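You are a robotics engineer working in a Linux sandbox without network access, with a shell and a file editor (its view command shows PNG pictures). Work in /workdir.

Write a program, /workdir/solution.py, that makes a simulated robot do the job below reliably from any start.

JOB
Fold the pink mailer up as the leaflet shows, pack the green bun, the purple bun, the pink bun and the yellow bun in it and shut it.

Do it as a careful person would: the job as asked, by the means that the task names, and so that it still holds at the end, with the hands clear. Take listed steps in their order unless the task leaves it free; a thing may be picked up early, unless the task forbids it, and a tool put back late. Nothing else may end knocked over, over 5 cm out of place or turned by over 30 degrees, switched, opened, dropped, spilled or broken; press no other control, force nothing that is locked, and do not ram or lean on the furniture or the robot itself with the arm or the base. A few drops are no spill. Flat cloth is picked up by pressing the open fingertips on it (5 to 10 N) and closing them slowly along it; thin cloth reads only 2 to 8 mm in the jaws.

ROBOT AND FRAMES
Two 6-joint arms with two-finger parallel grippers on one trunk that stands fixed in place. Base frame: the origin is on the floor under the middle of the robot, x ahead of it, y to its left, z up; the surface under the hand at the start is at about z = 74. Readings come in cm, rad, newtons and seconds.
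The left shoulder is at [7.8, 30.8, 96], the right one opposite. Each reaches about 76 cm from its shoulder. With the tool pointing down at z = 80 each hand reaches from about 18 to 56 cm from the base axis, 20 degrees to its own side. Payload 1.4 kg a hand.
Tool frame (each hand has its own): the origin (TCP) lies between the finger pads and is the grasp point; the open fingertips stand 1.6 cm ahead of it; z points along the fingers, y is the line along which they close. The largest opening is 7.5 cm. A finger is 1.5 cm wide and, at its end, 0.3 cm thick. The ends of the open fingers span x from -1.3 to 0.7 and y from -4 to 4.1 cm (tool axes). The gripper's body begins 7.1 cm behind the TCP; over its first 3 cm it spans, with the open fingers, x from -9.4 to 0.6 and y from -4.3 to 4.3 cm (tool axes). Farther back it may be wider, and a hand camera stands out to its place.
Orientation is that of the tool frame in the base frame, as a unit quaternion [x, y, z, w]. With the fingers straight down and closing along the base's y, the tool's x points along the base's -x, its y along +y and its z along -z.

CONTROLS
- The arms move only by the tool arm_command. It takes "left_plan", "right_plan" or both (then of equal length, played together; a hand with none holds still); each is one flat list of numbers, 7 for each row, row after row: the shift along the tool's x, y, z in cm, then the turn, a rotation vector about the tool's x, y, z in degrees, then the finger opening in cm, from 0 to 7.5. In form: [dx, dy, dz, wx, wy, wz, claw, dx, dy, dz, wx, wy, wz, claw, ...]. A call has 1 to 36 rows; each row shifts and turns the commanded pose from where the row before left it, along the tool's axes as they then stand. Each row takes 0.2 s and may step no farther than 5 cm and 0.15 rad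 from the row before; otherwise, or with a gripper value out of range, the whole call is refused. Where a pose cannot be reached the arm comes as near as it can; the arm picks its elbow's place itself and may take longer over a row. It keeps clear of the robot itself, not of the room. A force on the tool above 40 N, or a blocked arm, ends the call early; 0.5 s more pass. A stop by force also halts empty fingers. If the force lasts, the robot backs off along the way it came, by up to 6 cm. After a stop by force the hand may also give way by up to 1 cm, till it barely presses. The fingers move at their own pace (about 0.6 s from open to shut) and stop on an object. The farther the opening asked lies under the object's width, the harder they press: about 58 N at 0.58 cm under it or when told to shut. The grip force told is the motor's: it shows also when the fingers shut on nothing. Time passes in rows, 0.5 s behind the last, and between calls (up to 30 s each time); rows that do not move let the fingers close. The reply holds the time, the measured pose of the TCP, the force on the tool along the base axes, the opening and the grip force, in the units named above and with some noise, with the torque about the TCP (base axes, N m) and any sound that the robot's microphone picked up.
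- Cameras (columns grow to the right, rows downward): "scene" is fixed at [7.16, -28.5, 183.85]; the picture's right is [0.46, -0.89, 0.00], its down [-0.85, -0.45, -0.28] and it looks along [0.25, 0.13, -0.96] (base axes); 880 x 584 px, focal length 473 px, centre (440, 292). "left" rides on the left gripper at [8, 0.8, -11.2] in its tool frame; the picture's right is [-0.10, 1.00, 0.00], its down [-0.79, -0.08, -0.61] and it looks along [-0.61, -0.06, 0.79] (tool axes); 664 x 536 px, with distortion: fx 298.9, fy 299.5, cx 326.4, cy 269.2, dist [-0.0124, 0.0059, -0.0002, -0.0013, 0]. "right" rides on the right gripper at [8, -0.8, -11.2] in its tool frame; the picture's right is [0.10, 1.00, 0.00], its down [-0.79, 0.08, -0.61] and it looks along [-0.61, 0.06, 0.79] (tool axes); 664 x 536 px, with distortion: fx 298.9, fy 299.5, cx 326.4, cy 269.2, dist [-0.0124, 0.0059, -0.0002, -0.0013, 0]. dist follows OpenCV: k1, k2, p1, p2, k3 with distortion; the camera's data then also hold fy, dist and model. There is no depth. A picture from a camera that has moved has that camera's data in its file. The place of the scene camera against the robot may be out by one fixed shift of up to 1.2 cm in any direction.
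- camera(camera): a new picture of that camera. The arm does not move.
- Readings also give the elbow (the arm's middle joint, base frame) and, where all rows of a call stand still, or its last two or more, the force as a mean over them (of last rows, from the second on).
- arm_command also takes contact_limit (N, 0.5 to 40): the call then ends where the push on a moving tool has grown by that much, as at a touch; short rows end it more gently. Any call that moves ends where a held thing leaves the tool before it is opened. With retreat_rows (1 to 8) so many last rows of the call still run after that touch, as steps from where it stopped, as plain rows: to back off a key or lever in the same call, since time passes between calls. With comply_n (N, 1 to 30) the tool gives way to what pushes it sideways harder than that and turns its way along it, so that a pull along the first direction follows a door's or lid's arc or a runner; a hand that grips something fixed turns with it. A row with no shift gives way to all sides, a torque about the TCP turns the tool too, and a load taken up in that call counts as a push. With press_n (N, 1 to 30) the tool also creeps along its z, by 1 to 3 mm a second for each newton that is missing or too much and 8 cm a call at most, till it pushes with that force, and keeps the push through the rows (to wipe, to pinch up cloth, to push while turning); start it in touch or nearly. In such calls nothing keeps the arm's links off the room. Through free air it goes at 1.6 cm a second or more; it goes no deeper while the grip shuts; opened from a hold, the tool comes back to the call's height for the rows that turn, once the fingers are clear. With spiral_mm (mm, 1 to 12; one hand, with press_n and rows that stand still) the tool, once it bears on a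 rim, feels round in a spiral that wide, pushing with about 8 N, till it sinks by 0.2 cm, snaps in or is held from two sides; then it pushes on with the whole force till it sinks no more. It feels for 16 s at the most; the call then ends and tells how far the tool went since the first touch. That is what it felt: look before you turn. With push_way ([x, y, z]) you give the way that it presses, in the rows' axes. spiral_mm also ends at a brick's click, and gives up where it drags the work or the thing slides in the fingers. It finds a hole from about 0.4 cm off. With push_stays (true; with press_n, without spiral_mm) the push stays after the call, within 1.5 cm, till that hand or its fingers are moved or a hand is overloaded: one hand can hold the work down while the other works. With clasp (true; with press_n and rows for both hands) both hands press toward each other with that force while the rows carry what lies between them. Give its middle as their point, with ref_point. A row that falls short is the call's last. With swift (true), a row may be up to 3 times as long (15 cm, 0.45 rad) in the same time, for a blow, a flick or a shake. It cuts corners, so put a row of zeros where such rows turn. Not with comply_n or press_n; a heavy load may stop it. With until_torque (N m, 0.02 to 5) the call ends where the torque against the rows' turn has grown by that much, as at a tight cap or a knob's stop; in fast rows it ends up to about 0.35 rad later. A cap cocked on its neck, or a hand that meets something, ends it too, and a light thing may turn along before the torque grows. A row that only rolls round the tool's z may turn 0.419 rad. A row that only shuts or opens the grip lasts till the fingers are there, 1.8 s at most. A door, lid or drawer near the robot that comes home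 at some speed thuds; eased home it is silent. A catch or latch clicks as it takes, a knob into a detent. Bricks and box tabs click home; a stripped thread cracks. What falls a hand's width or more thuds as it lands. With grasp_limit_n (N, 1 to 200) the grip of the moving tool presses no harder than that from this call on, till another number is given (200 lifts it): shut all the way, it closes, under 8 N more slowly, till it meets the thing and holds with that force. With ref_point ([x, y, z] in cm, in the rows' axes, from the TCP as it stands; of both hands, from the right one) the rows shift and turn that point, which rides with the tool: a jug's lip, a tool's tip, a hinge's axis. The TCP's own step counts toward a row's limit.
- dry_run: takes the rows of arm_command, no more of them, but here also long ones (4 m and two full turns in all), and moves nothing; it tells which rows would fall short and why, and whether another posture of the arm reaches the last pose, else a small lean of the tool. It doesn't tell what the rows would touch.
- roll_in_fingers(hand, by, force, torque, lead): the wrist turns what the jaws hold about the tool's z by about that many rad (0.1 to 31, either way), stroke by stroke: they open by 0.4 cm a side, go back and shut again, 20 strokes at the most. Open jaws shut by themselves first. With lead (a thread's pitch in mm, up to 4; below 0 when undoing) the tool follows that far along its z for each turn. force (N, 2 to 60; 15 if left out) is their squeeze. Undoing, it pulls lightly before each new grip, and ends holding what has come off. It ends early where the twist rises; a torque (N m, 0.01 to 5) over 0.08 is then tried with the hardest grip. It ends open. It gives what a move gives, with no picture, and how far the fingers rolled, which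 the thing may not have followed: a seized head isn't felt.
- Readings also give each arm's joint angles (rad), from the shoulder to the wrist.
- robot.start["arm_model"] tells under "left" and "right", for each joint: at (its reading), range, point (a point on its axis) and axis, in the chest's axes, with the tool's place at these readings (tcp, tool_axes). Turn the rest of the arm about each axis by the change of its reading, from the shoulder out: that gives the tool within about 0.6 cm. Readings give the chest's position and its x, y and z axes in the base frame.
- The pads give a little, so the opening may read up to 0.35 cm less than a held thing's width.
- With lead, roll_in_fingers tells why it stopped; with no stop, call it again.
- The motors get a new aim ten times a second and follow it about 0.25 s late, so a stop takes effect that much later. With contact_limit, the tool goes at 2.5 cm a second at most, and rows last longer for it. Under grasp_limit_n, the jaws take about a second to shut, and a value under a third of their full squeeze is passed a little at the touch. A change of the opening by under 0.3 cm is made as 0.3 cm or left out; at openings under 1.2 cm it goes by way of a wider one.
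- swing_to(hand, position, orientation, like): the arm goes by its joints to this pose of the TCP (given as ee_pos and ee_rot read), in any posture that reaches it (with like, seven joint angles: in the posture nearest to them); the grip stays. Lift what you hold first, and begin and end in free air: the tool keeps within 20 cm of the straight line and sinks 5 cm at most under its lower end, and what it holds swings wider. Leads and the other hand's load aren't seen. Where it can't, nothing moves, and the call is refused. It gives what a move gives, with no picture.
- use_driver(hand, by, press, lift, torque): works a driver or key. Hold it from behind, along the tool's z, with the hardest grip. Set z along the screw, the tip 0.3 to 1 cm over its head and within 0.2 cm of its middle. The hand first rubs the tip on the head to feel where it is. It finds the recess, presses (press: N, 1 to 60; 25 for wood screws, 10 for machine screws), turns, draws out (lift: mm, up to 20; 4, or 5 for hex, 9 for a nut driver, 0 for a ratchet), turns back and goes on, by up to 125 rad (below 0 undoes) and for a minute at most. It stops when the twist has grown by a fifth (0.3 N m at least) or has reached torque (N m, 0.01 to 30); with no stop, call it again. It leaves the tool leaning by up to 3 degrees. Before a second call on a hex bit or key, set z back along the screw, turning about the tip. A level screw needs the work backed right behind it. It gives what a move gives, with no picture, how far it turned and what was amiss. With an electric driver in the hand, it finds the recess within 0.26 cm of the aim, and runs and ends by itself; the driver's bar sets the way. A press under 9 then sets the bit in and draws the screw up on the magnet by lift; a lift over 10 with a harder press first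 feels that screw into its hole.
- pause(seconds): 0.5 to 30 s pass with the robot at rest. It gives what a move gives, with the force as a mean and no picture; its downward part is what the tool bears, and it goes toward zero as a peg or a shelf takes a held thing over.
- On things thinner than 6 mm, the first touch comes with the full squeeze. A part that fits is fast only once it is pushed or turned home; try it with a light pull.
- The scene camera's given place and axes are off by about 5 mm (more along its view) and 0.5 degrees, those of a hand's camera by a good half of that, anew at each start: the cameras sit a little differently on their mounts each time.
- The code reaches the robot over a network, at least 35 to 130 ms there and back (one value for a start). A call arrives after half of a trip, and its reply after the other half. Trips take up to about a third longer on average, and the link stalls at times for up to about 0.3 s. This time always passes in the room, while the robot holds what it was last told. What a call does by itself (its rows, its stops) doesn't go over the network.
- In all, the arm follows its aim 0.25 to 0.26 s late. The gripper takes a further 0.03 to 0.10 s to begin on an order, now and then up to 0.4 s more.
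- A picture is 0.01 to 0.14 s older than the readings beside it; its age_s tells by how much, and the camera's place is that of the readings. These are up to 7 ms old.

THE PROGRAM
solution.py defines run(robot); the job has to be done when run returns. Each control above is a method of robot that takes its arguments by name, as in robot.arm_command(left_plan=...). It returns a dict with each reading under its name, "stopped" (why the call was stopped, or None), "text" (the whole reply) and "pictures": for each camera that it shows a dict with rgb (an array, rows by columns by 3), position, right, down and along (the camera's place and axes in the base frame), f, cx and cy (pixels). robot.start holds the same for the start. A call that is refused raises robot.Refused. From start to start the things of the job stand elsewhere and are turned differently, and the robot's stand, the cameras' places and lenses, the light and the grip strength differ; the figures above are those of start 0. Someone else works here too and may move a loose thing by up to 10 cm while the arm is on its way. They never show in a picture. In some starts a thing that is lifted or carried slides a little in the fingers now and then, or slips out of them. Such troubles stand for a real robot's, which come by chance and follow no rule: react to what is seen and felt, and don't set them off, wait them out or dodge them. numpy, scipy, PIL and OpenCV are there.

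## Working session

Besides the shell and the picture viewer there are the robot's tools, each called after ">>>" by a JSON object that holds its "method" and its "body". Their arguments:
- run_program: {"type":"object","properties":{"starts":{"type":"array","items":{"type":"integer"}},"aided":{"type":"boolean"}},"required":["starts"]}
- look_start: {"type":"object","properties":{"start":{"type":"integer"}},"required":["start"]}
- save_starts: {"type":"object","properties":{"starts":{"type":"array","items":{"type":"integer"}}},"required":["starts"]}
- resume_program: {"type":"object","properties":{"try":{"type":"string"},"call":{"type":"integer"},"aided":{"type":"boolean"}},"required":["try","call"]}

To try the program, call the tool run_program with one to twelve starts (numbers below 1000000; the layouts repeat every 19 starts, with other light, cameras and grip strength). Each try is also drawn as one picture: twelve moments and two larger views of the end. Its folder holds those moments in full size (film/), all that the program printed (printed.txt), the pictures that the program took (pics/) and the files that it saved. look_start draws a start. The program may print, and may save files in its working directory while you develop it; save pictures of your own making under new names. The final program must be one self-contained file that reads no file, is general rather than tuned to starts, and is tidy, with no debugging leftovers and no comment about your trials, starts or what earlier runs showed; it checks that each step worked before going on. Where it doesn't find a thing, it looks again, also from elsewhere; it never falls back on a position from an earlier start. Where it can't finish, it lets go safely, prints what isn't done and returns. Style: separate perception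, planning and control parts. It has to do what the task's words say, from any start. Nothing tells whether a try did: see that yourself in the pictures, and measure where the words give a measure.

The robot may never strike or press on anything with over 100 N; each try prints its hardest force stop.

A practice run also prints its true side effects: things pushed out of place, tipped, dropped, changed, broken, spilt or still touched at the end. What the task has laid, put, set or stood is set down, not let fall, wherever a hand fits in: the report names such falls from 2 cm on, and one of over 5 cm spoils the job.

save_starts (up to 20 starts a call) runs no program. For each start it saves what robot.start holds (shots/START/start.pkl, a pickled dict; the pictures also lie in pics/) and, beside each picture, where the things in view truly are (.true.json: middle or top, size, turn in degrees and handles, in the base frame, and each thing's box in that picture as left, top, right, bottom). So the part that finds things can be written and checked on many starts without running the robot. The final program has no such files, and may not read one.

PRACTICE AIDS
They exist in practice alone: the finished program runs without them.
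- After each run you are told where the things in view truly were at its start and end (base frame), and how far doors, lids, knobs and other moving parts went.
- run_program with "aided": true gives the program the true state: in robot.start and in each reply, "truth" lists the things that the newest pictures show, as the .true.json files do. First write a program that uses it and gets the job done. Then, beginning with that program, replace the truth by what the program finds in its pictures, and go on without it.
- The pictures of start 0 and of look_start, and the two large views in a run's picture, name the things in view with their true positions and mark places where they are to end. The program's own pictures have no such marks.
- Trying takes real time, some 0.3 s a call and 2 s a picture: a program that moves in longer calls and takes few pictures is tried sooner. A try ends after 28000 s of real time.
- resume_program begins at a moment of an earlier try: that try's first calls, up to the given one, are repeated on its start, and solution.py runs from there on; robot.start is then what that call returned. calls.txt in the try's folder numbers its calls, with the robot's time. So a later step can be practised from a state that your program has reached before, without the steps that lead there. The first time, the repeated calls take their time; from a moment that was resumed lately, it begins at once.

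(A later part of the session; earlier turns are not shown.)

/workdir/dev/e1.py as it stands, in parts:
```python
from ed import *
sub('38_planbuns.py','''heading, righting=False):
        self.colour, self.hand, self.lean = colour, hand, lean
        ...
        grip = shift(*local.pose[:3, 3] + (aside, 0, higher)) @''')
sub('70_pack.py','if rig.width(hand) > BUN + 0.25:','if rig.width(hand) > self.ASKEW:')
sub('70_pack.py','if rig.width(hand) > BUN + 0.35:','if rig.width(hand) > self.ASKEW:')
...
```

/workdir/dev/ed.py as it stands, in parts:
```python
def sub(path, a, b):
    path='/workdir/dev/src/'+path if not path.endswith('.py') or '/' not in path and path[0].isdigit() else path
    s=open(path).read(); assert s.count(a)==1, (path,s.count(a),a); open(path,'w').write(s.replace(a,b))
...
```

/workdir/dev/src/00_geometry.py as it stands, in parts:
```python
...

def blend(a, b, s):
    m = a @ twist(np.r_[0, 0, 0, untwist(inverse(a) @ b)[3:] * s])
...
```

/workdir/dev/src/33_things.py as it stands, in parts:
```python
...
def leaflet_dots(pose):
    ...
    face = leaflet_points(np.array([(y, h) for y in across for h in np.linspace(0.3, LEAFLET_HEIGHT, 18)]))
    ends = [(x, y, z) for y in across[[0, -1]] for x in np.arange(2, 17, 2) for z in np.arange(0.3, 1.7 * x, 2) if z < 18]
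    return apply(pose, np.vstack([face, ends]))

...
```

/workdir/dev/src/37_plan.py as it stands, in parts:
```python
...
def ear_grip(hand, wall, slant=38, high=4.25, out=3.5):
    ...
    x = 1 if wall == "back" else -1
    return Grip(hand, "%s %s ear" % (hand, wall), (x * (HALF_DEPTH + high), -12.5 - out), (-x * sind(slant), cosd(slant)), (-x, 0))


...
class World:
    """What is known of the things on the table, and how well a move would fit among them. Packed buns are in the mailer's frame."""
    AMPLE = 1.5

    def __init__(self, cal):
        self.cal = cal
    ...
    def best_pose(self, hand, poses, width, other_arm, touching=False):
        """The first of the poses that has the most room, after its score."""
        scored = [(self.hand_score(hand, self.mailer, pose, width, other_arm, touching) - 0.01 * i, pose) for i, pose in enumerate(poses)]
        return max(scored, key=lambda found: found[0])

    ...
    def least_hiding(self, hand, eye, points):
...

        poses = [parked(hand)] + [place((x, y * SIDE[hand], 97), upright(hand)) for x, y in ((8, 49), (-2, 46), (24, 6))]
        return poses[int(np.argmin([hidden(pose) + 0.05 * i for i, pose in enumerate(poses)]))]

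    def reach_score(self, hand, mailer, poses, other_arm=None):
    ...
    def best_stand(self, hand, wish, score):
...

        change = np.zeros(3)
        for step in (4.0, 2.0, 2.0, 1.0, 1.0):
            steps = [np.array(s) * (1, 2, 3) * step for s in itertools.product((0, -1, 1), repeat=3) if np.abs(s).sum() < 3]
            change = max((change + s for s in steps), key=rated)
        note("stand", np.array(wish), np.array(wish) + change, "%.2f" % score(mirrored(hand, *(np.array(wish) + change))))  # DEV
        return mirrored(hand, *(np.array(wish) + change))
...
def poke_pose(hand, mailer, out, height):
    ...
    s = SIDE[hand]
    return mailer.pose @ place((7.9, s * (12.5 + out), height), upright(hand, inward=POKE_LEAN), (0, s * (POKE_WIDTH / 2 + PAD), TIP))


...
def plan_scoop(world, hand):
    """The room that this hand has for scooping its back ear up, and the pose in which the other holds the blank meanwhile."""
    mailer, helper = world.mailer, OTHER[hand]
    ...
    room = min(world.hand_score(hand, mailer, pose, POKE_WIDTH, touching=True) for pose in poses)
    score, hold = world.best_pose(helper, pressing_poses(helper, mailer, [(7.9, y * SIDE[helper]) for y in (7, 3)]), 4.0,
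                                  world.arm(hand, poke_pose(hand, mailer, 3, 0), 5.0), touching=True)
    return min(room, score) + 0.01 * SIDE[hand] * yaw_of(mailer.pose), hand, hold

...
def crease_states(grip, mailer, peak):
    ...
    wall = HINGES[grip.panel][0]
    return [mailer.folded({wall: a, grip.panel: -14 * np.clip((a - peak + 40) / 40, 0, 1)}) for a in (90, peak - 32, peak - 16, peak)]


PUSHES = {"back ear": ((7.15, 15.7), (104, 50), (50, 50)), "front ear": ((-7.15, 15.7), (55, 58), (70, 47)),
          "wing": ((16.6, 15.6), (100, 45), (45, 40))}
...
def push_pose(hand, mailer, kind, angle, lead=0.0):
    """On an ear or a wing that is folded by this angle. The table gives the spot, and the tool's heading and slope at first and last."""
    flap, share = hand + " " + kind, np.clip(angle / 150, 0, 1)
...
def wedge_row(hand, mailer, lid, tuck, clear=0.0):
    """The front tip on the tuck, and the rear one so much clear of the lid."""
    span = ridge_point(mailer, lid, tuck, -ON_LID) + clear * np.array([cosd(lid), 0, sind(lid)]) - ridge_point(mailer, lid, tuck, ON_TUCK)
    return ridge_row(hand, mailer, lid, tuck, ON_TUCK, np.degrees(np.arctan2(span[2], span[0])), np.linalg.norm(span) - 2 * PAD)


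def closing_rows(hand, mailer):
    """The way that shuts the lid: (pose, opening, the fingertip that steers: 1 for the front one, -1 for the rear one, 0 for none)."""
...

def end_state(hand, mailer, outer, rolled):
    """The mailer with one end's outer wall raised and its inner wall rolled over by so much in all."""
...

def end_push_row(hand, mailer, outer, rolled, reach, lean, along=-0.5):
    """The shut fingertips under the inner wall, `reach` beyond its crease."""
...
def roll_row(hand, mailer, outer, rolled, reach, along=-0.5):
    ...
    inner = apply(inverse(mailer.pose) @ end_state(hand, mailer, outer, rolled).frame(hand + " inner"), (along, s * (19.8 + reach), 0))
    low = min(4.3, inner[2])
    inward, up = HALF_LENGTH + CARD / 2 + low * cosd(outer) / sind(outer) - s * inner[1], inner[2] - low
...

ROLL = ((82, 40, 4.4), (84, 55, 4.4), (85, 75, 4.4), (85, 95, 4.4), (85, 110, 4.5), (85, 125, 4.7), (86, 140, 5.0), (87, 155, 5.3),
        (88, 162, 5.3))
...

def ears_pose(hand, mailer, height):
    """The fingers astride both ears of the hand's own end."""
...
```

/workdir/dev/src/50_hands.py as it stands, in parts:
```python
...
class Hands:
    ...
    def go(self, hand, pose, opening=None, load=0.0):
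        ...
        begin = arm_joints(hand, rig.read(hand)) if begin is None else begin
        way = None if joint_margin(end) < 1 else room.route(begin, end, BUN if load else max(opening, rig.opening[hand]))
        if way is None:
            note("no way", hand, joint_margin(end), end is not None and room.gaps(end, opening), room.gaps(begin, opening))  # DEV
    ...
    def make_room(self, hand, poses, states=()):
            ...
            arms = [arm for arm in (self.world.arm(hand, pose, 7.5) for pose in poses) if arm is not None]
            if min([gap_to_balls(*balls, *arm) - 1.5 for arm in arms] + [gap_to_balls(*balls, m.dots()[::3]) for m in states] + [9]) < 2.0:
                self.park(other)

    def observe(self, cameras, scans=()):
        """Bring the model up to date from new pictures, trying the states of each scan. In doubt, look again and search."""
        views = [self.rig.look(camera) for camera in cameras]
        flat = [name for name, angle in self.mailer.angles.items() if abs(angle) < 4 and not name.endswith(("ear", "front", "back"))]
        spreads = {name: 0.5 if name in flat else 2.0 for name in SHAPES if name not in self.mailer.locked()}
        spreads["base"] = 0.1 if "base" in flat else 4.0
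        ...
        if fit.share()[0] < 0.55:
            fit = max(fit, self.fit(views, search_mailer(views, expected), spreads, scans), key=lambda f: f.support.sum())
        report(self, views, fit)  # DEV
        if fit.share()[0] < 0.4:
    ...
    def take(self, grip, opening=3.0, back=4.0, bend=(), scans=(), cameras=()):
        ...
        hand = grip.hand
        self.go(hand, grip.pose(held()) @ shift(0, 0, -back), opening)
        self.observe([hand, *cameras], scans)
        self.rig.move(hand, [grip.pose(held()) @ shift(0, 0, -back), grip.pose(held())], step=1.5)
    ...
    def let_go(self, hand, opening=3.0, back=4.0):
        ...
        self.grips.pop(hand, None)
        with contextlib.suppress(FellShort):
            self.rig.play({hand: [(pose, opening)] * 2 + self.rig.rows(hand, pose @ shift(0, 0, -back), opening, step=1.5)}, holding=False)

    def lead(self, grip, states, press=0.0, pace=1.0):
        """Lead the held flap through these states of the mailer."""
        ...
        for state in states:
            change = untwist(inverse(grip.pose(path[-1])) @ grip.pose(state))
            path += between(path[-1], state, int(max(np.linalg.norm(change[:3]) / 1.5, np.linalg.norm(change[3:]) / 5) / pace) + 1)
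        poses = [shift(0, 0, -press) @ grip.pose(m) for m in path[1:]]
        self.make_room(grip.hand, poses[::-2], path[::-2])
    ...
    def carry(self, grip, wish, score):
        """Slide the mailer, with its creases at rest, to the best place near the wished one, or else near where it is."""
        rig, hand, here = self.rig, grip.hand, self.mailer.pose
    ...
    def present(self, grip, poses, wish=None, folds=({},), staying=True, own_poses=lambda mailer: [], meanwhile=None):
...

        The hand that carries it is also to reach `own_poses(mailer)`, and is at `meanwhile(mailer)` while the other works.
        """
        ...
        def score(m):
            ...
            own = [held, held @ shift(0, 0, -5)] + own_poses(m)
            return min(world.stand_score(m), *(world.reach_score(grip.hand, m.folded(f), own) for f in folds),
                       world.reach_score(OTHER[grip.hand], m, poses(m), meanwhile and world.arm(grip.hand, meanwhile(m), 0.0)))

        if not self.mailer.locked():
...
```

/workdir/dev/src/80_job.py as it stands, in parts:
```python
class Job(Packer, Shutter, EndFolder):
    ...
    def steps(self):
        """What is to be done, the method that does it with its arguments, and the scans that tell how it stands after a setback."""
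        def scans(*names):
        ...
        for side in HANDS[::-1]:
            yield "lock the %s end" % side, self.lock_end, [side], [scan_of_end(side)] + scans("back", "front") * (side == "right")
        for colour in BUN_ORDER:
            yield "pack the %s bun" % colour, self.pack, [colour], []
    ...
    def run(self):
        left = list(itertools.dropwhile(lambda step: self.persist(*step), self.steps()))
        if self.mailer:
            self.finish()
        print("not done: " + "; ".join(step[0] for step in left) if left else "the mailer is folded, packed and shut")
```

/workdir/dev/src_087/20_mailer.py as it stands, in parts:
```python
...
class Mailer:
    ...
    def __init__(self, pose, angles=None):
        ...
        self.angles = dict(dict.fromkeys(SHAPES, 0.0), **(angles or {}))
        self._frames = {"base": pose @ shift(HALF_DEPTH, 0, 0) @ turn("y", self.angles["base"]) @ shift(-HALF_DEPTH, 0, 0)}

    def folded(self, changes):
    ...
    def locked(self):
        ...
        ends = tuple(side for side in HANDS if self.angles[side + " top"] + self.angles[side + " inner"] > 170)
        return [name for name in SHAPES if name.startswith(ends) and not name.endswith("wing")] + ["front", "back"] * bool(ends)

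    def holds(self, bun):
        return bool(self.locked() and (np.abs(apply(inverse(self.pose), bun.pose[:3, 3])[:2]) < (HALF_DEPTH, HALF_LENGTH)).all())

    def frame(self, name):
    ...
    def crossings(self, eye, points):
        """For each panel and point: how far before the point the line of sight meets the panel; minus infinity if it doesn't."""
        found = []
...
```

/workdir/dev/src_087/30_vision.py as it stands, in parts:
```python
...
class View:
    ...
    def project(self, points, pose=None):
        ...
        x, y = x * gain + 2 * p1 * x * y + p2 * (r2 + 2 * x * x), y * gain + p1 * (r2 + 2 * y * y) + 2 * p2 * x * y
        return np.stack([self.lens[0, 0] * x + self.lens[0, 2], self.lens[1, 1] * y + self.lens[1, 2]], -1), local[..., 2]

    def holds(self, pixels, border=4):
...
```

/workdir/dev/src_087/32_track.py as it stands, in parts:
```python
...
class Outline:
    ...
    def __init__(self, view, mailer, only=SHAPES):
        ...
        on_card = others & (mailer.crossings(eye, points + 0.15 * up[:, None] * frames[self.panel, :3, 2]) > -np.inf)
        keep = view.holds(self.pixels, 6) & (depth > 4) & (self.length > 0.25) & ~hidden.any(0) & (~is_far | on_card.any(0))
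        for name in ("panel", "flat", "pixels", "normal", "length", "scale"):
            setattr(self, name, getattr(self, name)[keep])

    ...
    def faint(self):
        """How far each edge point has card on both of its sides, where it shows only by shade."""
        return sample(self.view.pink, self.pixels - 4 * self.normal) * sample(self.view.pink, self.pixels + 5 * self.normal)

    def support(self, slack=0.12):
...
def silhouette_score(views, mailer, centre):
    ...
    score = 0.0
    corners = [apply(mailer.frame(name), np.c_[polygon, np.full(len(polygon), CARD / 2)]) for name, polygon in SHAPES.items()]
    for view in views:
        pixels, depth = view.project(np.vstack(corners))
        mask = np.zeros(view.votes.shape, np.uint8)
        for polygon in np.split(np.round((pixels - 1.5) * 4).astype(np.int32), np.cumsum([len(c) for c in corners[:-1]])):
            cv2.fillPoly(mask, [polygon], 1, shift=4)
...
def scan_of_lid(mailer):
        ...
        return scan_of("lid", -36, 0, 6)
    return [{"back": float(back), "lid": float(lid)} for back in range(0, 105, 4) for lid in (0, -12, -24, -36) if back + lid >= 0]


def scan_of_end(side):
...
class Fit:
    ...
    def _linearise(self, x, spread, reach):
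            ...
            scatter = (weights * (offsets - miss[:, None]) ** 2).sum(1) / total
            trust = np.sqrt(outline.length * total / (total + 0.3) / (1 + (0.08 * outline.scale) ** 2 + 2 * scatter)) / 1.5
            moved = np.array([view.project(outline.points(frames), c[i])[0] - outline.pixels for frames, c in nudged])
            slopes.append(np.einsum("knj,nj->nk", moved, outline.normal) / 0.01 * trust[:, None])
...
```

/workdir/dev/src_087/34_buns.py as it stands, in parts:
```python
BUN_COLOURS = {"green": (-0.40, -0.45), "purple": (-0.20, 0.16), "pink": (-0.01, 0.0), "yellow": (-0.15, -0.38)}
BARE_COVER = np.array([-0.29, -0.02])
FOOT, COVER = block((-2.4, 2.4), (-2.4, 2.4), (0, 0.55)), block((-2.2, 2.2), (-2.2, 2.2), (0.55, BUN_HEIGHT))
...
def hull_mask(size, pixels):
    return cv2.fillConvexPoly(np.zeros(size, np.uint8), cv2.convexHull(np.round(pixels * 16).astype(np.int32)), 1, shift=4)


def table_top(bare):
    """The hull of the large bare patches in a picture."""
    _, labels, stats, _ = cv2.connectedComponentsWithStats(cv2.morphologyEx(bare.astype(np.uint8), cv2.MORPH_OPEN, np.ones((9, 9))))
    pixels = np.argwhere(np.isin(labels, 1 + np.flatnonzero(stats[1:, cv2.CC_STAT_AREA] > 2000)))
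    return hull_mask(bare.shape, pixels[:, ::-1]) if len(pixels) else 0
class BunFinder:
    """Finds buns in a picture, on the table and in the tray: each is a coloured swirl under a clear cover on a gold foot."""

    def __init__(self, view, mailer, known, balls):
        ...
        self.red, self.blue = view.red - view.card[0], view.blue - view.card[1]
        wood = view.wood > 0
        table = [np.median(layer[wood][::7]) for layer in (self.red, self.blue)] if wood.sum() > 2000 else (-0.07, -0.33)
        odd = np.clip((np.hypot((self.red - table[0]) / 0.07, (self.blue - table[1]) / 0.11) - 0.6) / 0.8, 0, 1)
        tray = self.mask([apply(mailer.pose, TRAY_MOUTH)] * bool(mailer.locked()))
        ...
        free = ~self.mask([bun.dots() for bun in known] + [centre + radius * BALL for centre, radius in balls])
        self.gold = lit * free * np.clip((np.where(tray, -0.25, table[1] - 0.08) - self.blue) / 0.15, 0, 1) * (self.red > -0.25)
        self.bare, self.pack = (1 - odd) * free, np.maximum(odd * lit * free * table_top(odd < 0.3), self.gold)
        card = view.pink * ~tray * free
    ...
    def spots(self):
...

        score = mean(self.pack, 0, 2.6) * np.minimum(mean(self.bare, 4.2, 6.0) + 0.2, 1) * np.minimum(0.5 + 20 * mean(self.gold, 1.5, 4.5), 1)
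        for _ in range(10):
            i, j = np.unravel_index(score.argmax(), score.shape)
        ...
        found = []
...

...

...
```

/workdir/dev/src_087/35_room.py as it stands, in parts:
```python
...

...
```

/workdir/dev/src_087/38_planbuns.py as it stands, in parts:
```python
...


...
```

```bash
cd /workdir/dev; . ./env.sh; cp -r src src_prewrap; cat > /tmp/p2.py <<'EOF'
import sys; sys.path.insert(0,'/workdir/dev')
from ed import *
f='00_geometry.py'
sub(f,'''def blend(a, b, s):''','''def steps_between(a, b, step, swing):
    """How many steps of so many cm or degrees two poses lie apart."""
    change = untwist(inverse(a) @ b)
    return max(np.linalg.norm(change[:3]) / step, np.linalg.norm(change[3:]) / swing)


def blend(a, b, s):''')
f='20_mailer.py'
sub(f,'''        self._frames = {"base": pose @ shift(HALF_DEPTH, 0, 0) @ turn("y", self.angles["base"]) @ shift(-HALF_DEPTH, 0, 0)}
''','''        back_crease = (HALF_DEPTH, 0, 0)
        self._frames = {"base": pose @ place(back_crease, turn("y", self.angles["base"]), back_crease)}
''')
sub(f,'''        return [name for name in SHAPES if name.startswith(ends) and not name.endswith("wing")] + ["front", "back"] * bool(ends)
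''','''        panels = [name for name in SHAPES if name.startswith(ends) and not name.endswith("wing")]
        return panels + ["front", "back"] * bool(ends)
''')
sub(f,'''        return bool(self.locked() and (np.abs(apply(inverse(self.pose), bun.pose[:3, 3])[:2]) < (HALF_DEPTH, HALF_LENGTH)).all())
''','''        x, y, _ = apply(inverse(self.pose), bun.pose[:3, 3])
        return bool(self.locked() and abs(x) < HALF_DEPTH and abs(y) < HALF_LENGTH)
''')
sub(f,'''how far before the point the line of sight meets the panel; minus infinity if it doesn't."""''','''how far before the point the line of sight meets the panel, or minus infinity."""''')
f='30_vision.py'
sub(f,'''        return np.stack([self.lens[0, 0] * x + self.lens[0, 2], self.lens[1, 1] * y + self.lens[1, 2]], -1), local[..., 2]
''','''        return np.stack([x, y], -1) * np.diag(self.lens)[:2] + self.lens[:2, 2], local[..., 2]
''')
f='32_track.py'
sub(f,'''        keep = view.holds(self.pixels, 6) & (depth > 4) & (self.length > 0.25) & ~hidden.any(0) & (~is_far | on_card.any(0))
''','''        keep = view.holds(self.pixels, 6) & (depth > 4) & (self.length > 0.25)
        keep &= ~hidden.any(0) & (~is_far | on_card.any(0))
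''')
sub(f,'''        return sample(self.view.pink, self.pixels - 4 * self.normal) * sample(self.view.pink, self.pixels + 5 * self.normal)
''','''        inside, outside = (sample(self.view.pink, self.pixels + offset * self.normal) for offset in (-4, 5))
        return inside * outside
''')
sub(f,'''    corners = [apply(mailer.frame(name), np.c_[polygon, np.full(len(polygon), CARD / 2)]) for name, polygon in SHAPES.items()]
''','''    corners = [apply(mailer.frame(name), np.c_[polygon, np.full(len(polygon), CARD / 2)])
               for name, polygon in SHAPES.items()]
    starts = np.cumsum([len(c) for c in corners[:-1]])
''')
sub(f,'''np.cumsum([len(c) for c in corners[:-1]])):''','''starts):''')
sub(f,'''        pixels, depth = view.project(np.vstack(corners))
''','''        pixels = view.project(np.vstack(corners))[0]
''')
sub(f,'''    return [{"back": float(back), "lid": float(lid)} for back in range(0, 105, 4) for lid in (0, -12, -24, -36) if back + lid >= 0]
''','''    return [{"back": float(back), "lid": float(lid)}
            for back in range(0, 105, 4) for lid in (0, -12, -24, -36) if back + lid >= 0]
''')
sub(f,'''            trust = np.sqrt(outline.length * total / (total + 0.3) / (1 + (0.08 * outline.scale) ** 2 + 2 * scatter)) / 1.5
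''','''            variance = 1 + (0.08 * outline.scale) ** 2 + 2 * scatter
            trust = np.sqrt(outline.length * total / (total + 0.3) / variance) / 1.5
''')
f='33_things.py'
sub(f,'''    ends = [(x, y, z) for y in across[[0, -1]] for x in np.arange(2, 17, 2) for z in np.arange(0.3, 1.7 * x, 2) if z < 18]
''','''    ends = [(x, y, z) for y in across[[0, -1]] for x in range(2, 17, 2) for z in np.arange(0.3, min(1.7 * x, 18), 2)]
''')
f='34_buns.py'
sub(f,'''    return cv2.fillConvexPoly(np.zeros(size, np.uint8), cv2.convexHull(np.round(pixels * 16).astype(np.int32)), 1, shift=4)
''','''    hull = cv2.convexHull(np.round(pixels * 16).astype(np.int32))
    return cv2.fillConvexPoly(np.zeros(size, np.uint8), hull, 1, shift=4)
''')
sub(f,'''    _, labels, stats, _ = cv2.connectedComponentsWithStats(cv2.morphologyEx(bare.astype(np.uint8), cv2.MORPH_OPEN, np.ones((9, 9))))
''','''    patches = cv2.morphologyEx(bare.astype(np.uint8), cv2.MORPH_OPEN, np.ones((9, 9)))
    _, labels, stats, _ = cv2.connectedComponentsWithStats(patches)
''')
sub(f,'''"""Finds buns in a picture, on the table and in the tray: each is a coloured swirl under a clear cover on a gold foot."""''','''"""Finds buns on the table and in the tray: each is a coloured swirl under a clear cover on a gold foot."""''')
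sub(f,'''        wood = view.wood > 0
        table = [np.median(layer[wood][::7]) for layer in (self.red, self.blue)] if wood.sum() > 2000 else (-0.07, -0.33)
''','''        wood, layers = view.wood > 0, (self.red, self.blue)
        table = [np.median(layer[wood][::7]) for layer in layers] if wood.sum() > 2000 else WOOD
''')
sub(f,'''BARE_COVER = np.array([-0.29, -0.02])''','''BARE_COVER, WOOD = np.array([-0.29, -0.02]), (-0.07, -0.33)''')
sub(f,'''BUN_COLOURS = {''','''# Colours are the log ratios of red and of blue to green, less those of the card.
BUN_COLOURS = {''')
sub(f,'''        self.gold = lit * free * np.clip((np.where(tray, -0.25, table[1] - 0.08) - self.blue) / 0.15, 0, 1) * (self.red > -0.25)
''','''        golden = np.clip((np.where(tray, -0.25, table[1] - 0.08) - self.blue) / 0.15, 0, 1) * (self.red > -0.25)
        self.gold = lit * free * golden
''')
sub(f,'''        score = mean(self.pack, 0, 2.6) * np.minimum(mean(self.bare, 4.2, 6.0) + 0.2, 1) * np.minimum(0.5 + 20 * mean(self.gold, 1.5, 4.5), 1)
''','''        score = mean(self.pack, 0, 2.6) * np.minimum(mean(self.bare, 4.2, 6.0) + 0.2, 1)
        score *= np.minimum(0.5 + 20 * mean(self.gold, 1.5, 4.5), 1)
''')
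sub(f,'''"""The best of these postures at one place, slid by up to `reach` to where it fits, and how well its silhouette does."""''','''"""The best of these postures at one place, slid by up to `reach` to where it fits, and how well it does."""''')
sub(f,'''        patch = cv2.warpAffine(self.votes.astype(np.float32), np.c_[np.eye(2) * dot, half + slack - middle * dot], (2 * (half + slack) + 1,) * 2)
''','''        zoom = np.c_[np.eye(2) * dot, half + slack - middle * dot]
        layers = cv2.split(cv2.warpAffine(self.votes.astype(np.float32), zoom, (2 * (half + slack) + 1,) * 2))
''')
sub(f,'''zip(cv2.split(patch), stencils))''','''zip(layers, stencils))''')
sub(f,'''        tried = [Bun(guess.pose @ turn("z", yaw), toppled) for toppled in sorted(postures, key=lambda t: t != guess.toppled)
''','''        tried = [Bun(guess.pose @ turn("z", yaw), toppled)
                 for toppled in sorted(postures, key=lambda t: t != guess.toppled)
''')
sub(f,'''        return self.slide([Bun(bun.pose @ turn("z", yaw), bun.toppled) for yaw in range(-8, 9, 2)], 0.6) if score > 0.1 else (bun, score)
''','''        if score <= 0.1:
            return bun, score
        return self.slide([Bun(bun.pose @ turn("z", yaw), bun.toppled) for yaw in range(-8, 9, 2)], 0.6)
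''')
sub(f,'''"""The colours that this bun may have: any if it is toppled so that its swirl doesn't show. In shade the swirl is paler."""''','''"""The colours that this bun may have: any if it is toppled and its swirl doesn't show. Shade pales a swirl."""''')
sub(f,'''        misses = {colour: min(np.linalg.norm((hue - own - pale * (BARE_COVER - own)) * (1.4, 1)) + 0.08 * pale for pale in (0, 0.3, 0.6))
                  for colour, own in BUN_COLOURS.items()}
        return [colour for colour, miss in misses.items() if miss <= min(0.26, *misses.values())] or list(BUN_COLOURS) * bool(bun.toppled)
''','''        misses = {colour: min(np.linalg.norm((hue - own - pale * (BARE_COVER - own)) * (1.4, 1)) + 0.08 * pale
                              for pale in (0, 0.3, 0.6)) for colour, own in BUN_COLOURS.items()}
        nearest = [colour for colour, miss in misses.items() if miss <= min(0.26, *misses.values())]
        return nearest or list(BUN_COLOURS) * bool(bun.toppled)
''')
sub(f,'''"""Those buns of these colours that are seen in the tray, or else on the table, and further things that might be buns."""''','''"""The buns of these colours in the tray, or else on the table, and further things that might be buns."""''')
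sub(f,'''            if score > 0.4 and self.mailer.holds(bun) == tray and bun.apart_from([*found.values(), *doubtful, *self.known]):
''','''            others = [*found.values(), *doubtful, *self.known]
            if score > 0.4 and self.mailer.holds(bun) == tray and bun.apart_from(others):
''')
f='35_room.py'
sub(f,'''FINGER = Solid([np.vstack([block((x, 0.65), (0, thick), [z]) for z, x, thick in pair]) for pair in zip(SLICES, SLICES[1:])])
''','''FINGER = Solid([np.vstack([block((x, 0.65), (0, thick), [z]) for z, x, thick in pair])
                for pair in zip(SLICES, SLICES[1:])])
''')
sub(f,'''(86, 190))] + [apply(arm_foot(h), SHOULDER) for h in HANDS])''','''(86, 190))]
              + [apply(arm_foot(h), SHOULDER) for h in HANDS])''')
sub(f,'''(-6, 0, 24.5), 4.2, 7), (3,''','''(-6, 0, 24.5), 4.2, 7),
              (3,''')
sub(f,'''            gaps["load"] = min(gap_to_balls(pose[None, :3, 3], self.load, self.points), pose[2, 3] - 0.85 * self.load - TABLE,
                               self.ceiling - pose[2, 3])''','''            gaps["load"] = min(gap_to_balls(pose[None, :3, 3], self.load, self.points),
                               pose[2, 3] - 0.85 * self.load - TABLE, self.ceiling - pose[2, 3])''')
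sub(f,'''shift(0, 0, -back) for up, back in ((5, 0)''','''shift(0, 0, -back)
                 for up, back in ((5, 0)''')
sub(f,'''"""Postures, each with its gap, along a free way between two postures; None if none is found. A load is kept low."""''','''"""Postures, each with its gap, along a free way between two postures, or None. A load is kept low."""''')
sub(f,'''(-1, 0, 0)))) for x, y in ((30, 42), (34, 22))]''','''(-1, 0, 0))))
                  for x, y in ((30, 42), (34, 22))]''')
f='37_plan.py'
sub(f,'''    return Grip(hand, "%s %s ear" % (hand, wall), (x * (HALF_DEPTH + high), -12.5 - out), (-x * sind(slant), cosd(slant)), (-x, 0))
''','''    point, way = (x * (HALF_DEPTH + high), -12.5 - out), (-x * sind(slant), cosd(slant))
    return Grip(hand, "%s %s ear" % (hand, wall), point, way, (-x, 0))
''')
sub(f,'''"""What is known of the things on the table, and how well a move would fit among them. Packed buns are in the mailer's frame."""''','''"""What is known of the things on the table, and how well a move would fit among them.

    Loose buns are kept in the base frame and packed ones in the mailer's.
    """''')
sub(f,'''- 0.01 * i, pose) for i, pose in enumerate(poses)]''','''- 0.01 * i, pose)
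                  for i, pose in enumerate(poses)]''')
sub(f,'''        poses = [parked(hand)] + [place((x, y * SIDE[hand], 97), upright(hand)) for x, y in ((8, 49), (-2, 46), (24, 6))]
''','''        poses = [parked(hand)]
        poses += [place((x, y * SIDE[hand], 97), upright(hand)) for x, y in ((8, 49), (-2, 46), (24, 6))]
''')
sub(f,'''        change = np.zeros(3)
        for step in (4.0, 2.0, 2.0, 1.0, 1.0):
            steps = [np.array(s) * (1, 2, 3) * step for s in itertools.product((0, -1, 1), repeat=3) if np.abs(s).sum() < 3]
            change = max((change + s for s in steps), key=rated)
''','''        ways = [np.array(s) * (1, 2, 3) for s in itertools.product((0, -1, 1), repeat=3) if np.abs(s).sum() < 3]
        change = np.zeros(3)
        for step in (4.0, 2.0, 2.0, 1.0, 1.0):
            change = max((change + way * step for way in ways), key=rated)
''')
sub(f,'''    return mailer.pose @ place((7.9, s * (12.5 + out), height), upright(hand, inward=POKE_LEAN), (0, s * (POKE_WIDTH / 2 + PAD), TIP))
''','''    tip = (0, s * (POKE_WIDTH / 2 + PAD), TIP)
    return mailer.pose @ place((7.9, s * (12.5 + out), height), upright(hand, inward=POKE_LEAN), tip)
''')
sub(f,'''"""The room that this hand has for scooping its back ear up, and the pose in which the other holds the blank meanwhile."""''','''"""The room that this hand has for scooping its back ear up, the hand, and where the other holds the blank down."""''')
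sub(f,'''    score, hold = world.best_pose(helper, pressing_poses(helper, mailer, [(7.9, y * SIDE[helper]) for y in (7, 3)]), 4.0,
                                  world.arm(hand, poke_pose(hand, mailer, 3, 0), 5.0), touching=True)
''','''    holds = pressing_poses(helper, mailer, [(7.9, y * SIDE[helper]) for y in (7, 3)])
    poking = world.arm(hand, poke_pose(hand, mailer, 3, 0), POKE_WIDTH)
    score, hold = world.best_pose(helper, holds, 4.0, poking, touching=True)
''')
sub(f,'''0, 1)}) for a in (90, peak - 32''','''0, 1)})
            for a in (90, peak - 32''')
sub(f,'''"""On an ear or a wing that is folded by this angle. The table gives the spot, and the tool's heading and slope at first and last."""''','''"""The shut fingertips on an ear or a wing that is folded by this angle."""''')
sub(f,'''PUSHES = {''','''# For each kind of flap: the spot that is pushed, and the tool's heading and slope at first and at last.
PUSHES = {''')
sub(f,'''    span = ridge_point(mailer, lid, tuck, -ON_LID) + clear * np.array([cosd(lid), 0, sind(lid)]) - ridge_point(mailer, lid, tuck, ON_TUCK)
    return ridge_row(hand, mailer, lid, tuck, ON_TUCK, np.degrees(np.arctan2(span[2], span[0])), np.linalg.norm(span) - 2 * PAD)
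''','''    rear = ridge_point(mailer, lid, tuck, -ON_LID) + clear * np.array([cosd(lid), 0, sind(lid)])
    span = rear - ridge_point(mailer, lid, tuck, ON_TUCK)
    lean = np.degrees(np.arctan2(span[2], span[0]))
    return ridge_row(hand, mailer, lid, tuck, ON_TUCK, lean, np.linalg.norm(span) - 2 * PAD)
''')
between(f,'def closing_rows(','def end_state(','''# The stages of shutting, as angles of the lid and the tuck: the tuck is drawn in (ASTRIDE), bent under the lid (WEDGED,
# with the rear tip's clearance), and brought behind the front wall (ENTERING). Then the lid alone is pressed (PRESSED,
# with the tool's lean and opening).
ASTRIDE = ((5, 52), (14, 63), (21, 74))
WEDGED = ((25, 82, 1.0), (28, 88, 0.8), (30, 94, 0.5), (32, 100, 0.2), (33, 105, 0))
ENTERING = ((35, 110), (40, 112), (46, 113), (52, 113), (58, 113))
PRESSED = ((63, 35, 3.7), (68, 32, 3.7), (73, 22, 3.9), (78, 10, 4.2), (84, 4, 4.4), (89, 0, 4.4), (93, 0, 4.4))


def closing_rows(hand, mailer):
    """The way that shuts the lid: pose, opening and the fingertip that steers (1 front, -1 rear, 0 none)."""
    first = mailer.angles["lid"], mailer.angles["tuck"] - 3
    astride, wedged = ([row for row in stage if sum(row) > sum(first) + 7] for stage in (ASTRIDE, WEDGED))
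    rows = [(*ridge_row(hand, mailer, *row, ON_TUCK, np.interp(sum(row), (42, 95), (10, -2)), 6.5), 1)
            for row in [first] + astride]
    rows += [(*wedge_row(hand, mailer, *row), 1) for row in wedged]
    rows += [(*wedge_row(hand, mailer, *row), -1) for row in ENTERING]
    return rows + [(*ridge_row(hand, mailer, lid, 0, -ON_LID, *tool), -1 * (lid < 85)) for lid, *tool in PRESSED]


''')
between(f,'def end_push_row(','    low = min(4.3','''def inner_point(hand, mailer, outer, rolled, reach, along):
    """In the mailer's frame: a point on the inner wall's outer face, `reach` beyond its crease."""
    frame = inverse(mailer.pose) @ end_state(hand, mailer, outer, rolled).frame(hand + " inner")
    return apply(frame, (along, SIDE[hand] * (19.8 + reach), 0))


def end_push_row(hand, mailer, outer, rolled, reach, lean, along=-0.5):
    """The shut fingertips under the inner wall."""
    point = inner_point(hand, mailer, outer, rolled, reach, along)
    return mailer.pose @ place(point, upright(hand, 0, 28, lean), (-0.3, -SIDE[hand] * 0.47, TIP)), 0.0


def roll_row(hand, mailer, outer, rolled, reach, along=-0.5):
    """One fingertip on the inner wall and the other on the outer wall."""
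    s, inner = SIDE[hand], inner_point(hand, mailer, outer, rolled, reach, along)
''')
between(f,'ROLL = (','def ears_pose(','''# The outer wall's angle, how far the inner wall is rolled, and where the fingertip is on it.
ROLL = ((82, 40, 4.4), (84, 55, 4.4), (85, 75, 4.4), (85, 95, 4.4), (85, 110, 4.5), (85, 125, 4.7), (86, 140, 5.0),
        (87, 155, 5.3), (88, 162, 5.3))


def rolling_rows(hand, mailer):
    """The way that raises an end and rolls it over: at first with shut fingers, unless it is well bent already."""
    outer = mailer.angles[hand + " outer"]
    rolled = np.clip(mailer.angles[hand + " top"] + mailer.angles[hand + " inner"], 0, 140)
    if rolled < 82:
        done, angles = rolled + 33, np.linspace(min(outer - 10, 22), 78, 4)
        first = [end_push_row(hand, mailer, a, rolled + a / 3, 4.4, 60) for a in angles]
    else:
        done, angles = rolled + 10, np.linspace(np.clip(outer - 8, 42, 78), 82, 4)
        first = [roll_row(hand, mailer, a, rolled + a / 3 - 22, 4.4) for a in angles]
    return first + [roll_row(hand, mailer, *row) for row in ROLL if row[1] > done]


''')
f='38_planbuns.py'
sub(f,'''"""The tool in a bun's level frame: from above, and leaning back toward its camera. A flat reach holds with the very tips."""''','''"""The tool in a bun's level frame, leaning back toward its camera. A flat reach holds with the very tips."""''')
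sub(f,'''        return min(1.0, *(world.hand_score(self.hand, world.mailer, pose, self.opening, without=[self.colour]) for pose in poses))
''','''        return min(1.0, *(world.hand_score(self.hand, world.mailer, pose, self.opening, without=[self.colour])
                          for pose in poses))
''')
sub(f,'''"""For a bun that has fallen into the tray: the fingers close across the tray. Its pose for the grip is in the base frame."""''','''"""For a bun that has fallen into the tray: the fingers close across the tray. Its grip is in the base frame."""''')
sub(f,'''        grip = shift(*local.pose[:3, 3] + (aside, 0, higher)) @ bun_grip(hand, lean, follow * skew - 90 * end, end * tilt)
''','''        spot = shift(*local.pose[:3, 3] + (aside, 0, higher))
        grip = spot @ bun_grip(hand, lean, follow * skew - 90 * end, end * tilt)
''')
sub(f,'''"""The best way to move a bun aside; if it lies toppled on the table, one that turns it back by a quarter on the way."""''','''"""The best way to move a bun aside; if it lies toppled on the table, one that turns it back by a quarter."""''')
sub(f,'''        cost = 0.005 * np.linalg.norm(way[:3]) + 0.001 * np.linalg.norm(way[3:]) + 0.03 * (49 - y) + 0.05 * bool(yaw % 90)
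        if free - cost > best[0]:
            best = max(best, (min(free, pick.room(world, *in_and_out(spot @ pick.leave))) - cost, spot), key=lambda found: found[0])
''','''        cost = 0.005 * np.linalg.norm(way[:3]) + 0.001 * np.linalg.norm(way[3:])
        cost += 0.03 * (49 - y) + 0.05 * bool(yaw % 90)
        if free - cost > best[0]:
            score = min(free, pick.room(world, *in_and_out(spot @ pick.leave))) - cost
            best = max(best, (score, spot), key=lambda found: found[0])
''')
sub(f,'''    (front, low, _), (_, high, _) = (f(bun.moved(inverse(world.mailer.pose)).dots(), axis=0) for f in (np.min, np.max))
    return world.mailer.holds(bun) and not bun.toppled and front > -4.0 and any(y - 3.4 < low and high < y + 3.4 for y in free_berths(world))
''','''    x, y, _ = bun.moved(inverse(world.mailer.pose)).dots().T
    berthed = any(np.abs(y - berth).max() < 3.4 for berth in free_berths(world))
    return world.mailer.holds(bun) and not bun.toppled and x.min() > -4.0 and berthed
''')
sub(f,'''"""Where a bun enters the tray and where it is to stand, leaving room at the hand's own end for so many that follow."""''','''"""Where a bun enters the tray and where it is to stand, leaving room at the hand's end for so many to follow."""''')
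sub(f,'''"""The tool with a bun that stands on its front edge, so that the wrist keeps off the lid. The camera is toward the hand's own end."""''','''"""The tool with a bun that stands on its front edge, so that the wrist keeps off the lid."""''')
sub(f,'''    stops = ((21 * s, 1.5, 1.0), (17 * s, 2.0, 1.0), (17 * s, 9.0, 1.0), (enter, 9.0, 1.0), (enter, 0.8, 0.0), (berth, 0.0, 0.0))
''','''    stops = ((21 * s, 1.5, 1.0), (17 * s, 2.0, 1.0), (17 * s, 9.0, 1.0), (enter, 9.0, 1.0), (enter, 0.8), (berth,))
''')
sub(f,'''"""For a bun that has fallen into the tray: a hand, its pose with the shut fingertips on the bun, and the way to a free berth."""''','''"""For a bun that has fallen into the tray: a hand, its pose with the tips on the bun, and the way to a berth."""''')
sub(f,'''    pose = place((x, y, CARD + bun.height), turn("y", -BUN_TILT) @ turn("z", -90 * SIDE[hand]) @ upright(hand), (-0.3, 0, TIP))
''','''    attitude = turn("y", -BUN_TILT) @ turn("z", -90 * SIDE[hand]) @ upright(hand)
    pose = place((x, y, CARD + bun.height), attitude, (-0.3, 0, TIP))
''')
sub(f,'''    return hand, world.best_pose(hand, [pose for pose in poses if world.seen_share(hand, pose, bun) == 1] or poses, 7.5, None)[1]
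''','''    unhidden = [pose for pose in poses if world.seen_share(hand, pose, bun) == 1]
    return hand, world.best_pose(hand, unhidden or poses, 7.5, None)[1]
''')
sub(f,'''"""Hands and their poses for looking over all of the table. The places that are hinted at, also meanwhile, come first."""''','''"""Hands and their poses for looking over all of the table. Places hinted at, also meanwhile, come first."""''')
sub(f,'''upright(hand, 0, lean))) for x, y, z, lean in places for hand in HANDS]''','''upright(hand, 0, lean)))
               for x, y, z, lean in places for hand in HANDS]''')
sub(f,'''y * s, 0))) for x, y in ((20, 12)''','''y * s, 0)))
                for x, y in ((20, 12)''')
f='40_control.py'
sub(f,'''            change = untwist(inverse(last) @ pose)
            count = max(1, int(np.ceil(max(np.linalg.norm(change[:3]) / step, np.linalg.norm(change[3:]) / swing) - 0.01)))
''','''            count = max(1, int(np.ceil(steps_between(last, pose, step, swing) - 0.01)))
''')
sub(f,'''            change = untwist(inverse(a) @ b)
''','')
sub(f,'''max(np.linalg.norm(change[:3]) / 4.4, np.linalg.norm(change[3:]) / 7.8) / pace''','''steps_between(a, b, 4.4, 7.8) / pace''')
sub(f,'''            change = untwist(inverse(last) @ pose)
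            count = int(max(np.linalg.norm(change[:3]) / step, np.linalg.norm(change[3:]) / swing, abs(opening - width) / step)) + 1
''','''            count = int(max(steps_between(last, pose, step, swing), abs(opening - width) / step)) + 1
''')
f='50_hands.py'
sub(f,'''        way = None if joint_margin(end) < 1 else room.route(begin, end, BUN if load else max(opening, rig.opening[hand]))
''','''        width = BUN if load else max(opening, rig.opening[hand])
        way = None if joint_margin(end) < 1 else room.route(begin, end, width)
''')
sub(f,'''            if min([gap_to_balls(*balls, *arm) - 1.5 for arm in arms] + [gap_to_balls(*balls, m.dots()[::3]) for m in states] + [9]) < 2.0:
''','''            if (any(gap_to_balls(*balls, *arm) < 3.5 for arm in arms)
                    or any(gap_to_balls(*balls, m.dots()[::3]) < 2.0 for m in states)):
''')
sub(f,'''"""Bring the model up to date from new pictures, trying the states of each scan. In doubt, look again and search."""''','''"""Update the model from new pictures, trying the states of each scan. In doubt, look again and search."""''')
sub(f,'''self.mailer.angles.items() if abs(angle) < 4 and not''','''self.mailer.angles.items()
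                if abs(angle) < 4 and not''')
sub(f,'''            fit = max(fit, self.fit(views, search_mailer(views, expected), spreads, scans), key=lambda f: f.support.sum())
''','''            elsewhere = self.fit(views, search_mailer(views, expected), spreads, scans)
            fit = max(fit, elsewhere, key=lambda f: f.support.sum())
''')
sub(f,'''        with contextlib.suppress(FellShort):
            self.rig.play({hand: [(pose, opening)] * 2 + self.rig.rows(hand, pose @ shift(0, 0, -back), opening, step=1.5)}, holding=False)
''','''        rows = [(pose, opening)] * 2 + self.rig.rows(hand, pose @ shift(0, 0, -back), opening, step=1.5)
        with contextlib.suppress(FellShort):
            self.rig.play({hand: rows}, holding=False)
''')
sub(f,'''    def lead(self, grip, states, press=0.0, pace=1.0):''','''    def lead(self, grip, states, press=0.0):''')
sub(f,'''            change = untwist(inverse(grip.pose(path[-1])) @ grip.pose(state))
            path += between(path[-1], state, int(max(np.linalg.norm(change[:3]) / 1.5, np.linalg.norm(change[3:]) / 5) / pace) + 1)
''','''            path += between(path[-1], state, int(steps_between(grip.pose(path[-1]), grip.pose(state), 1.5, 5)) + 1)
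''')
sub(f,'''"""Slide the mailer, with its creases at rest, to the best place near the wished one, or else near where it is."""''','''"""Slide the mailer, its creases at rest, to the best place near the wished one, or else near where it is."""''')
sub(f,'''The hand that carries it is also to reach `own_poses(mailer)`, and is at `meanwhile(mailer)` while the other works.''','''The hand that carries it is also to reach `own_poses(mailer)`; it is at `meanwhile(mailer)` as the other works.''')
sub(f,'''            return min(world.stand_score(m), *(world.reach_score(grip.hand, m.folded(f), own) for f in folds),
                       world.reach_score(OTHER[grip.hand], m, poses(m), meanwhile and world.arm(grip.hand, meanwhile(m), 0.0)))
''','''            own_arm = meanwhile and world.arm(grip.hand, meanwhile(m), 0.0)
            return min(world.stand_score(m), *(world.reach_score(grip.hand, m.folded(f), own) for f in folds),
                       world.reach_score(OTHER[grip.hand], m, poses(m), own_arm))
''')
f='60_fold.py'
sub(f,'''"""Push an ear or a wing round with the shut fingertips. Both arms yield to its spring, so the aim is led on as they do."""''','''"""Push an ear or a wing round with the shut fingertips. The aim is led on as both arms yield to its spring."""''')
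sub(f,'''        rig.play({hand: [(rig.goal(hand), 1.5)] * 2 + rig.rows(hand, top, 1.5, rest=1) + [(top, 0.0)] * 5}, holding=False, grasp_limit_n=squeeze)
''','''        rows = [(rig.goal(hand), 1.5)] * 2 + rig.rows(hand, top, 1.5, rest=1) + [(top, 0.0)] * 5
        rig.play({hand: rows}, holding=False, grasp_limit_n=squeeze)
''')
sub(f,'''shift(0, 0, -4), roll_row(hand, m, 84, 55, 4.4)[0], roll_row''','''shift(0, 0, -4),
                    roll_row(hand, m, 84, 55, 4.4)[0], roll_row''')
sub(f,'''        self.mailer = self.mailer.folded({name: 89 if name in ("front", "back") else 90 for name in self.mailer.locked()})
''','''        self.mailer = self.mailer.folded(dict.fromkeys(self.mailer.locked(), 90)).folded({"front": 89, "back": 89})
''')
f='70_pack.py'
sub(f,'''        return BunFinder(view, self.mailer, world.standing(), [ball for arm in arms if arm is not None for ball in zip(*arm)])
''','''        balls = [ball for arm in arms if arm is not None for ball in zip(*arm)]
        return BunFinder(view, self.mailer, world.standing(), balls)
''')
sub(f,'''"""Look for the buns whose places aren't known: with the cameras as they stand, in the tray, then from all over the table."""''','''"""Look for missing buns: with the cameras as they stand, in the tray, then from all over the table."""''')
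sub(f,'''            if self.missing_buns() and self.mailer.locked() and self.world.hand_score(hand, self.mailer, tray_lookout(hand, self.mailer), 7.5) > 0:
''','''            if (self.missing_buns() and self.mailer.locked()
                    and self.world.hand_score(hand, self.mailer, tray_lookout(hand, self.mailer), 7.5) > 0):
''')
sub(f,'''"""Correct a bun's place from the hand's camera. It is a setback if that is by over so many cm, or if the bun lies otherwise."""''','''"""Correct a bun's place from the hand's camera. It must be within so many cm, and lie as it did."""''')
sub(f,'''        rig.move(hand, shift(0, 0, 7.5 if pick.in_tray else 2.5) @ pose @ shift(0, 0, -max(pick.lean - 30, 0) / 25), step=1.0, rest=2)
''','''        up, back = 7.5 if pick.in_tray else 2.5, max(pick.lean - 30, 0) / 25
        rig.move(hand, shift(0, 0, up) @ pose @ shift(0, 0, -back), step=1.0, rest=2)
''')
sub(f,'''        rig.move(hand, [shift(0, 0, higher - 0.25) @ pose, shift(*way + 0.4 * unit(way) + (0, 0, higher - 0.25)) @ pose], step=0.4, rest=1)
''','''        pressing = shift(0, 0, higher - 0.25) @ pose
        rig.move(hand, [pressing, shift(*way + 0.4 * unit(way)) @ pressing], step=0.4, rest=1)
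''')
sub(f,'''        if pick.in_tray and np.linalg.norm(plan_drag(self.world, bun)[2]) > 0.6 and (pick.score < 0.75 or not bun.toppled):
''','''        off_berth = pick.in_tray and np.linalg.norm(plan_drag(self.world, bun)[2]) > 0.6
        if off_berth and (pick.score < 0.75 or not bun.toppled):
''')
sub(f,'''        if self.grips or world.reach_score(hand, self.mailer, packing_poses(hand, self.mailer, pick.lean, *berths)) < 0.3:
''','''        room = world.reach_score(hand, self.mailer, packing_poses(hand, self.mailer, pick.lean, *berths))
        if self.grips or room < 0.3:
''')
f='75_shut.py'
sub(f,'''"""A lid that has been bent forward before is in the way of carrying the mailer, which then stays where it is."""''','''"""A lid that is already bent forward is in the way of carrying the mailer, which then stays where it is."""''')
sub(f,'''            self.present(self.steady(other, *self.LID_HOLD), lambda m: [row[0] for row in closing_rows(hand, m)[::2]], (32, 14, 0),
                         staying=False, own_poses=lambda m: [backstop_pose(other, m, lead) for lead in (-1.5, 0)],
''','''            self.present(self.steady(other, *self.LID_HOLD), lambda m: [row[0] for row in closing_rows(hand, m)[::2]],
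                         (32, 14, 0), staying=False,
                         own_poses=lambda m: [backstop_pose(other, m, lead) for lead in (-1.5, 0)],
''')
f='80_job.py'
sub(f,'''"""What is to be done, the method that does it with its arguments, and the scans that tell how it stands after a setback."""''','''"""Each step's name, its method with arguments, and the scans that tell how it stands after a setback."""''')
sub(f,'''            yield "lock the %s end" % side, self.lock_end, [side], [scan_of_end(side)] + scans("back", "front") * (side == "right")
''','''            loose_walls = scans("back", "front") if side == "right" else []
            yield "lock the %s end" % side, self.lock_end, [side], [scan_of_end(side)] + loose_walls
''')
sub(f,'''        left = list(itertools.dropwhile(lambda step: self.persist(*step), self.steps()))
        if self.mailer:
            self.finish()
        print("not done: " + "; ".join(step[0] for step in left) if left else "the mailer is folded, packed and shut")
''','''        steps = list(self.steps())
        while steps and self.persist(*steps[0]):
            del steps[0]
        if self.mailer:
            self.finish()
        print("not done: " + "; ".join(step[0] for step in steps) if steps else "the mailer is folded, packed and shut")
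''')
EOF
python3 /tmp/p2.py; grep -n "pace=" src/*; for f in src/[0-8]*.py; do grep -v '# DEV$' $f | awk -v f=$f 'length($0)>120{print f": "$0}'; done; tail -5 src/80_job.py; cat env.sh; ls /workdir/runs/087_start38 | head -30
```

```text
        if self.mailer:
            self.finish()
        print("not done: " + "; ".join(step[0] for step in steps) if steps else "the mailer is folded, packed and shut")


calls.txt
ck_back.pkl
ck_clear_table.pkl
ck_find_mailer.pkl
ck_fold_left_back_ear_in.pkl
ck_fold_left_front_ear_in.pkl
ck_fold_left_wing.pkl
ck_fold_right_back_ear_in.pkl
ck_fold_right_front_ear_in.pkl
ck_fold_right_wing.pkl
ck_fold_tuck.pkl
ck_held_left.pkl
ck_held_right.pkl
ck_lock_left_end.pkl
ck_lock_right_end.pkl
ck_pack_green_bun.pkl
ck_pack_pink_bun.pkl
ck_pack_purple_bun.pkl
ck_pack_yellow_bun.pkl
ck_raise_front_and_back_walls.pkl
ck_raise_left_end.pkl
ck_raise_right_end.pkl
ck_shut_lid.pkl
film
film.png
fit_033_scene.jpg
fit_089_right.jpg
fit_093_right.jpg
fit_106_left.jpg
fit_121_right.jpg
```

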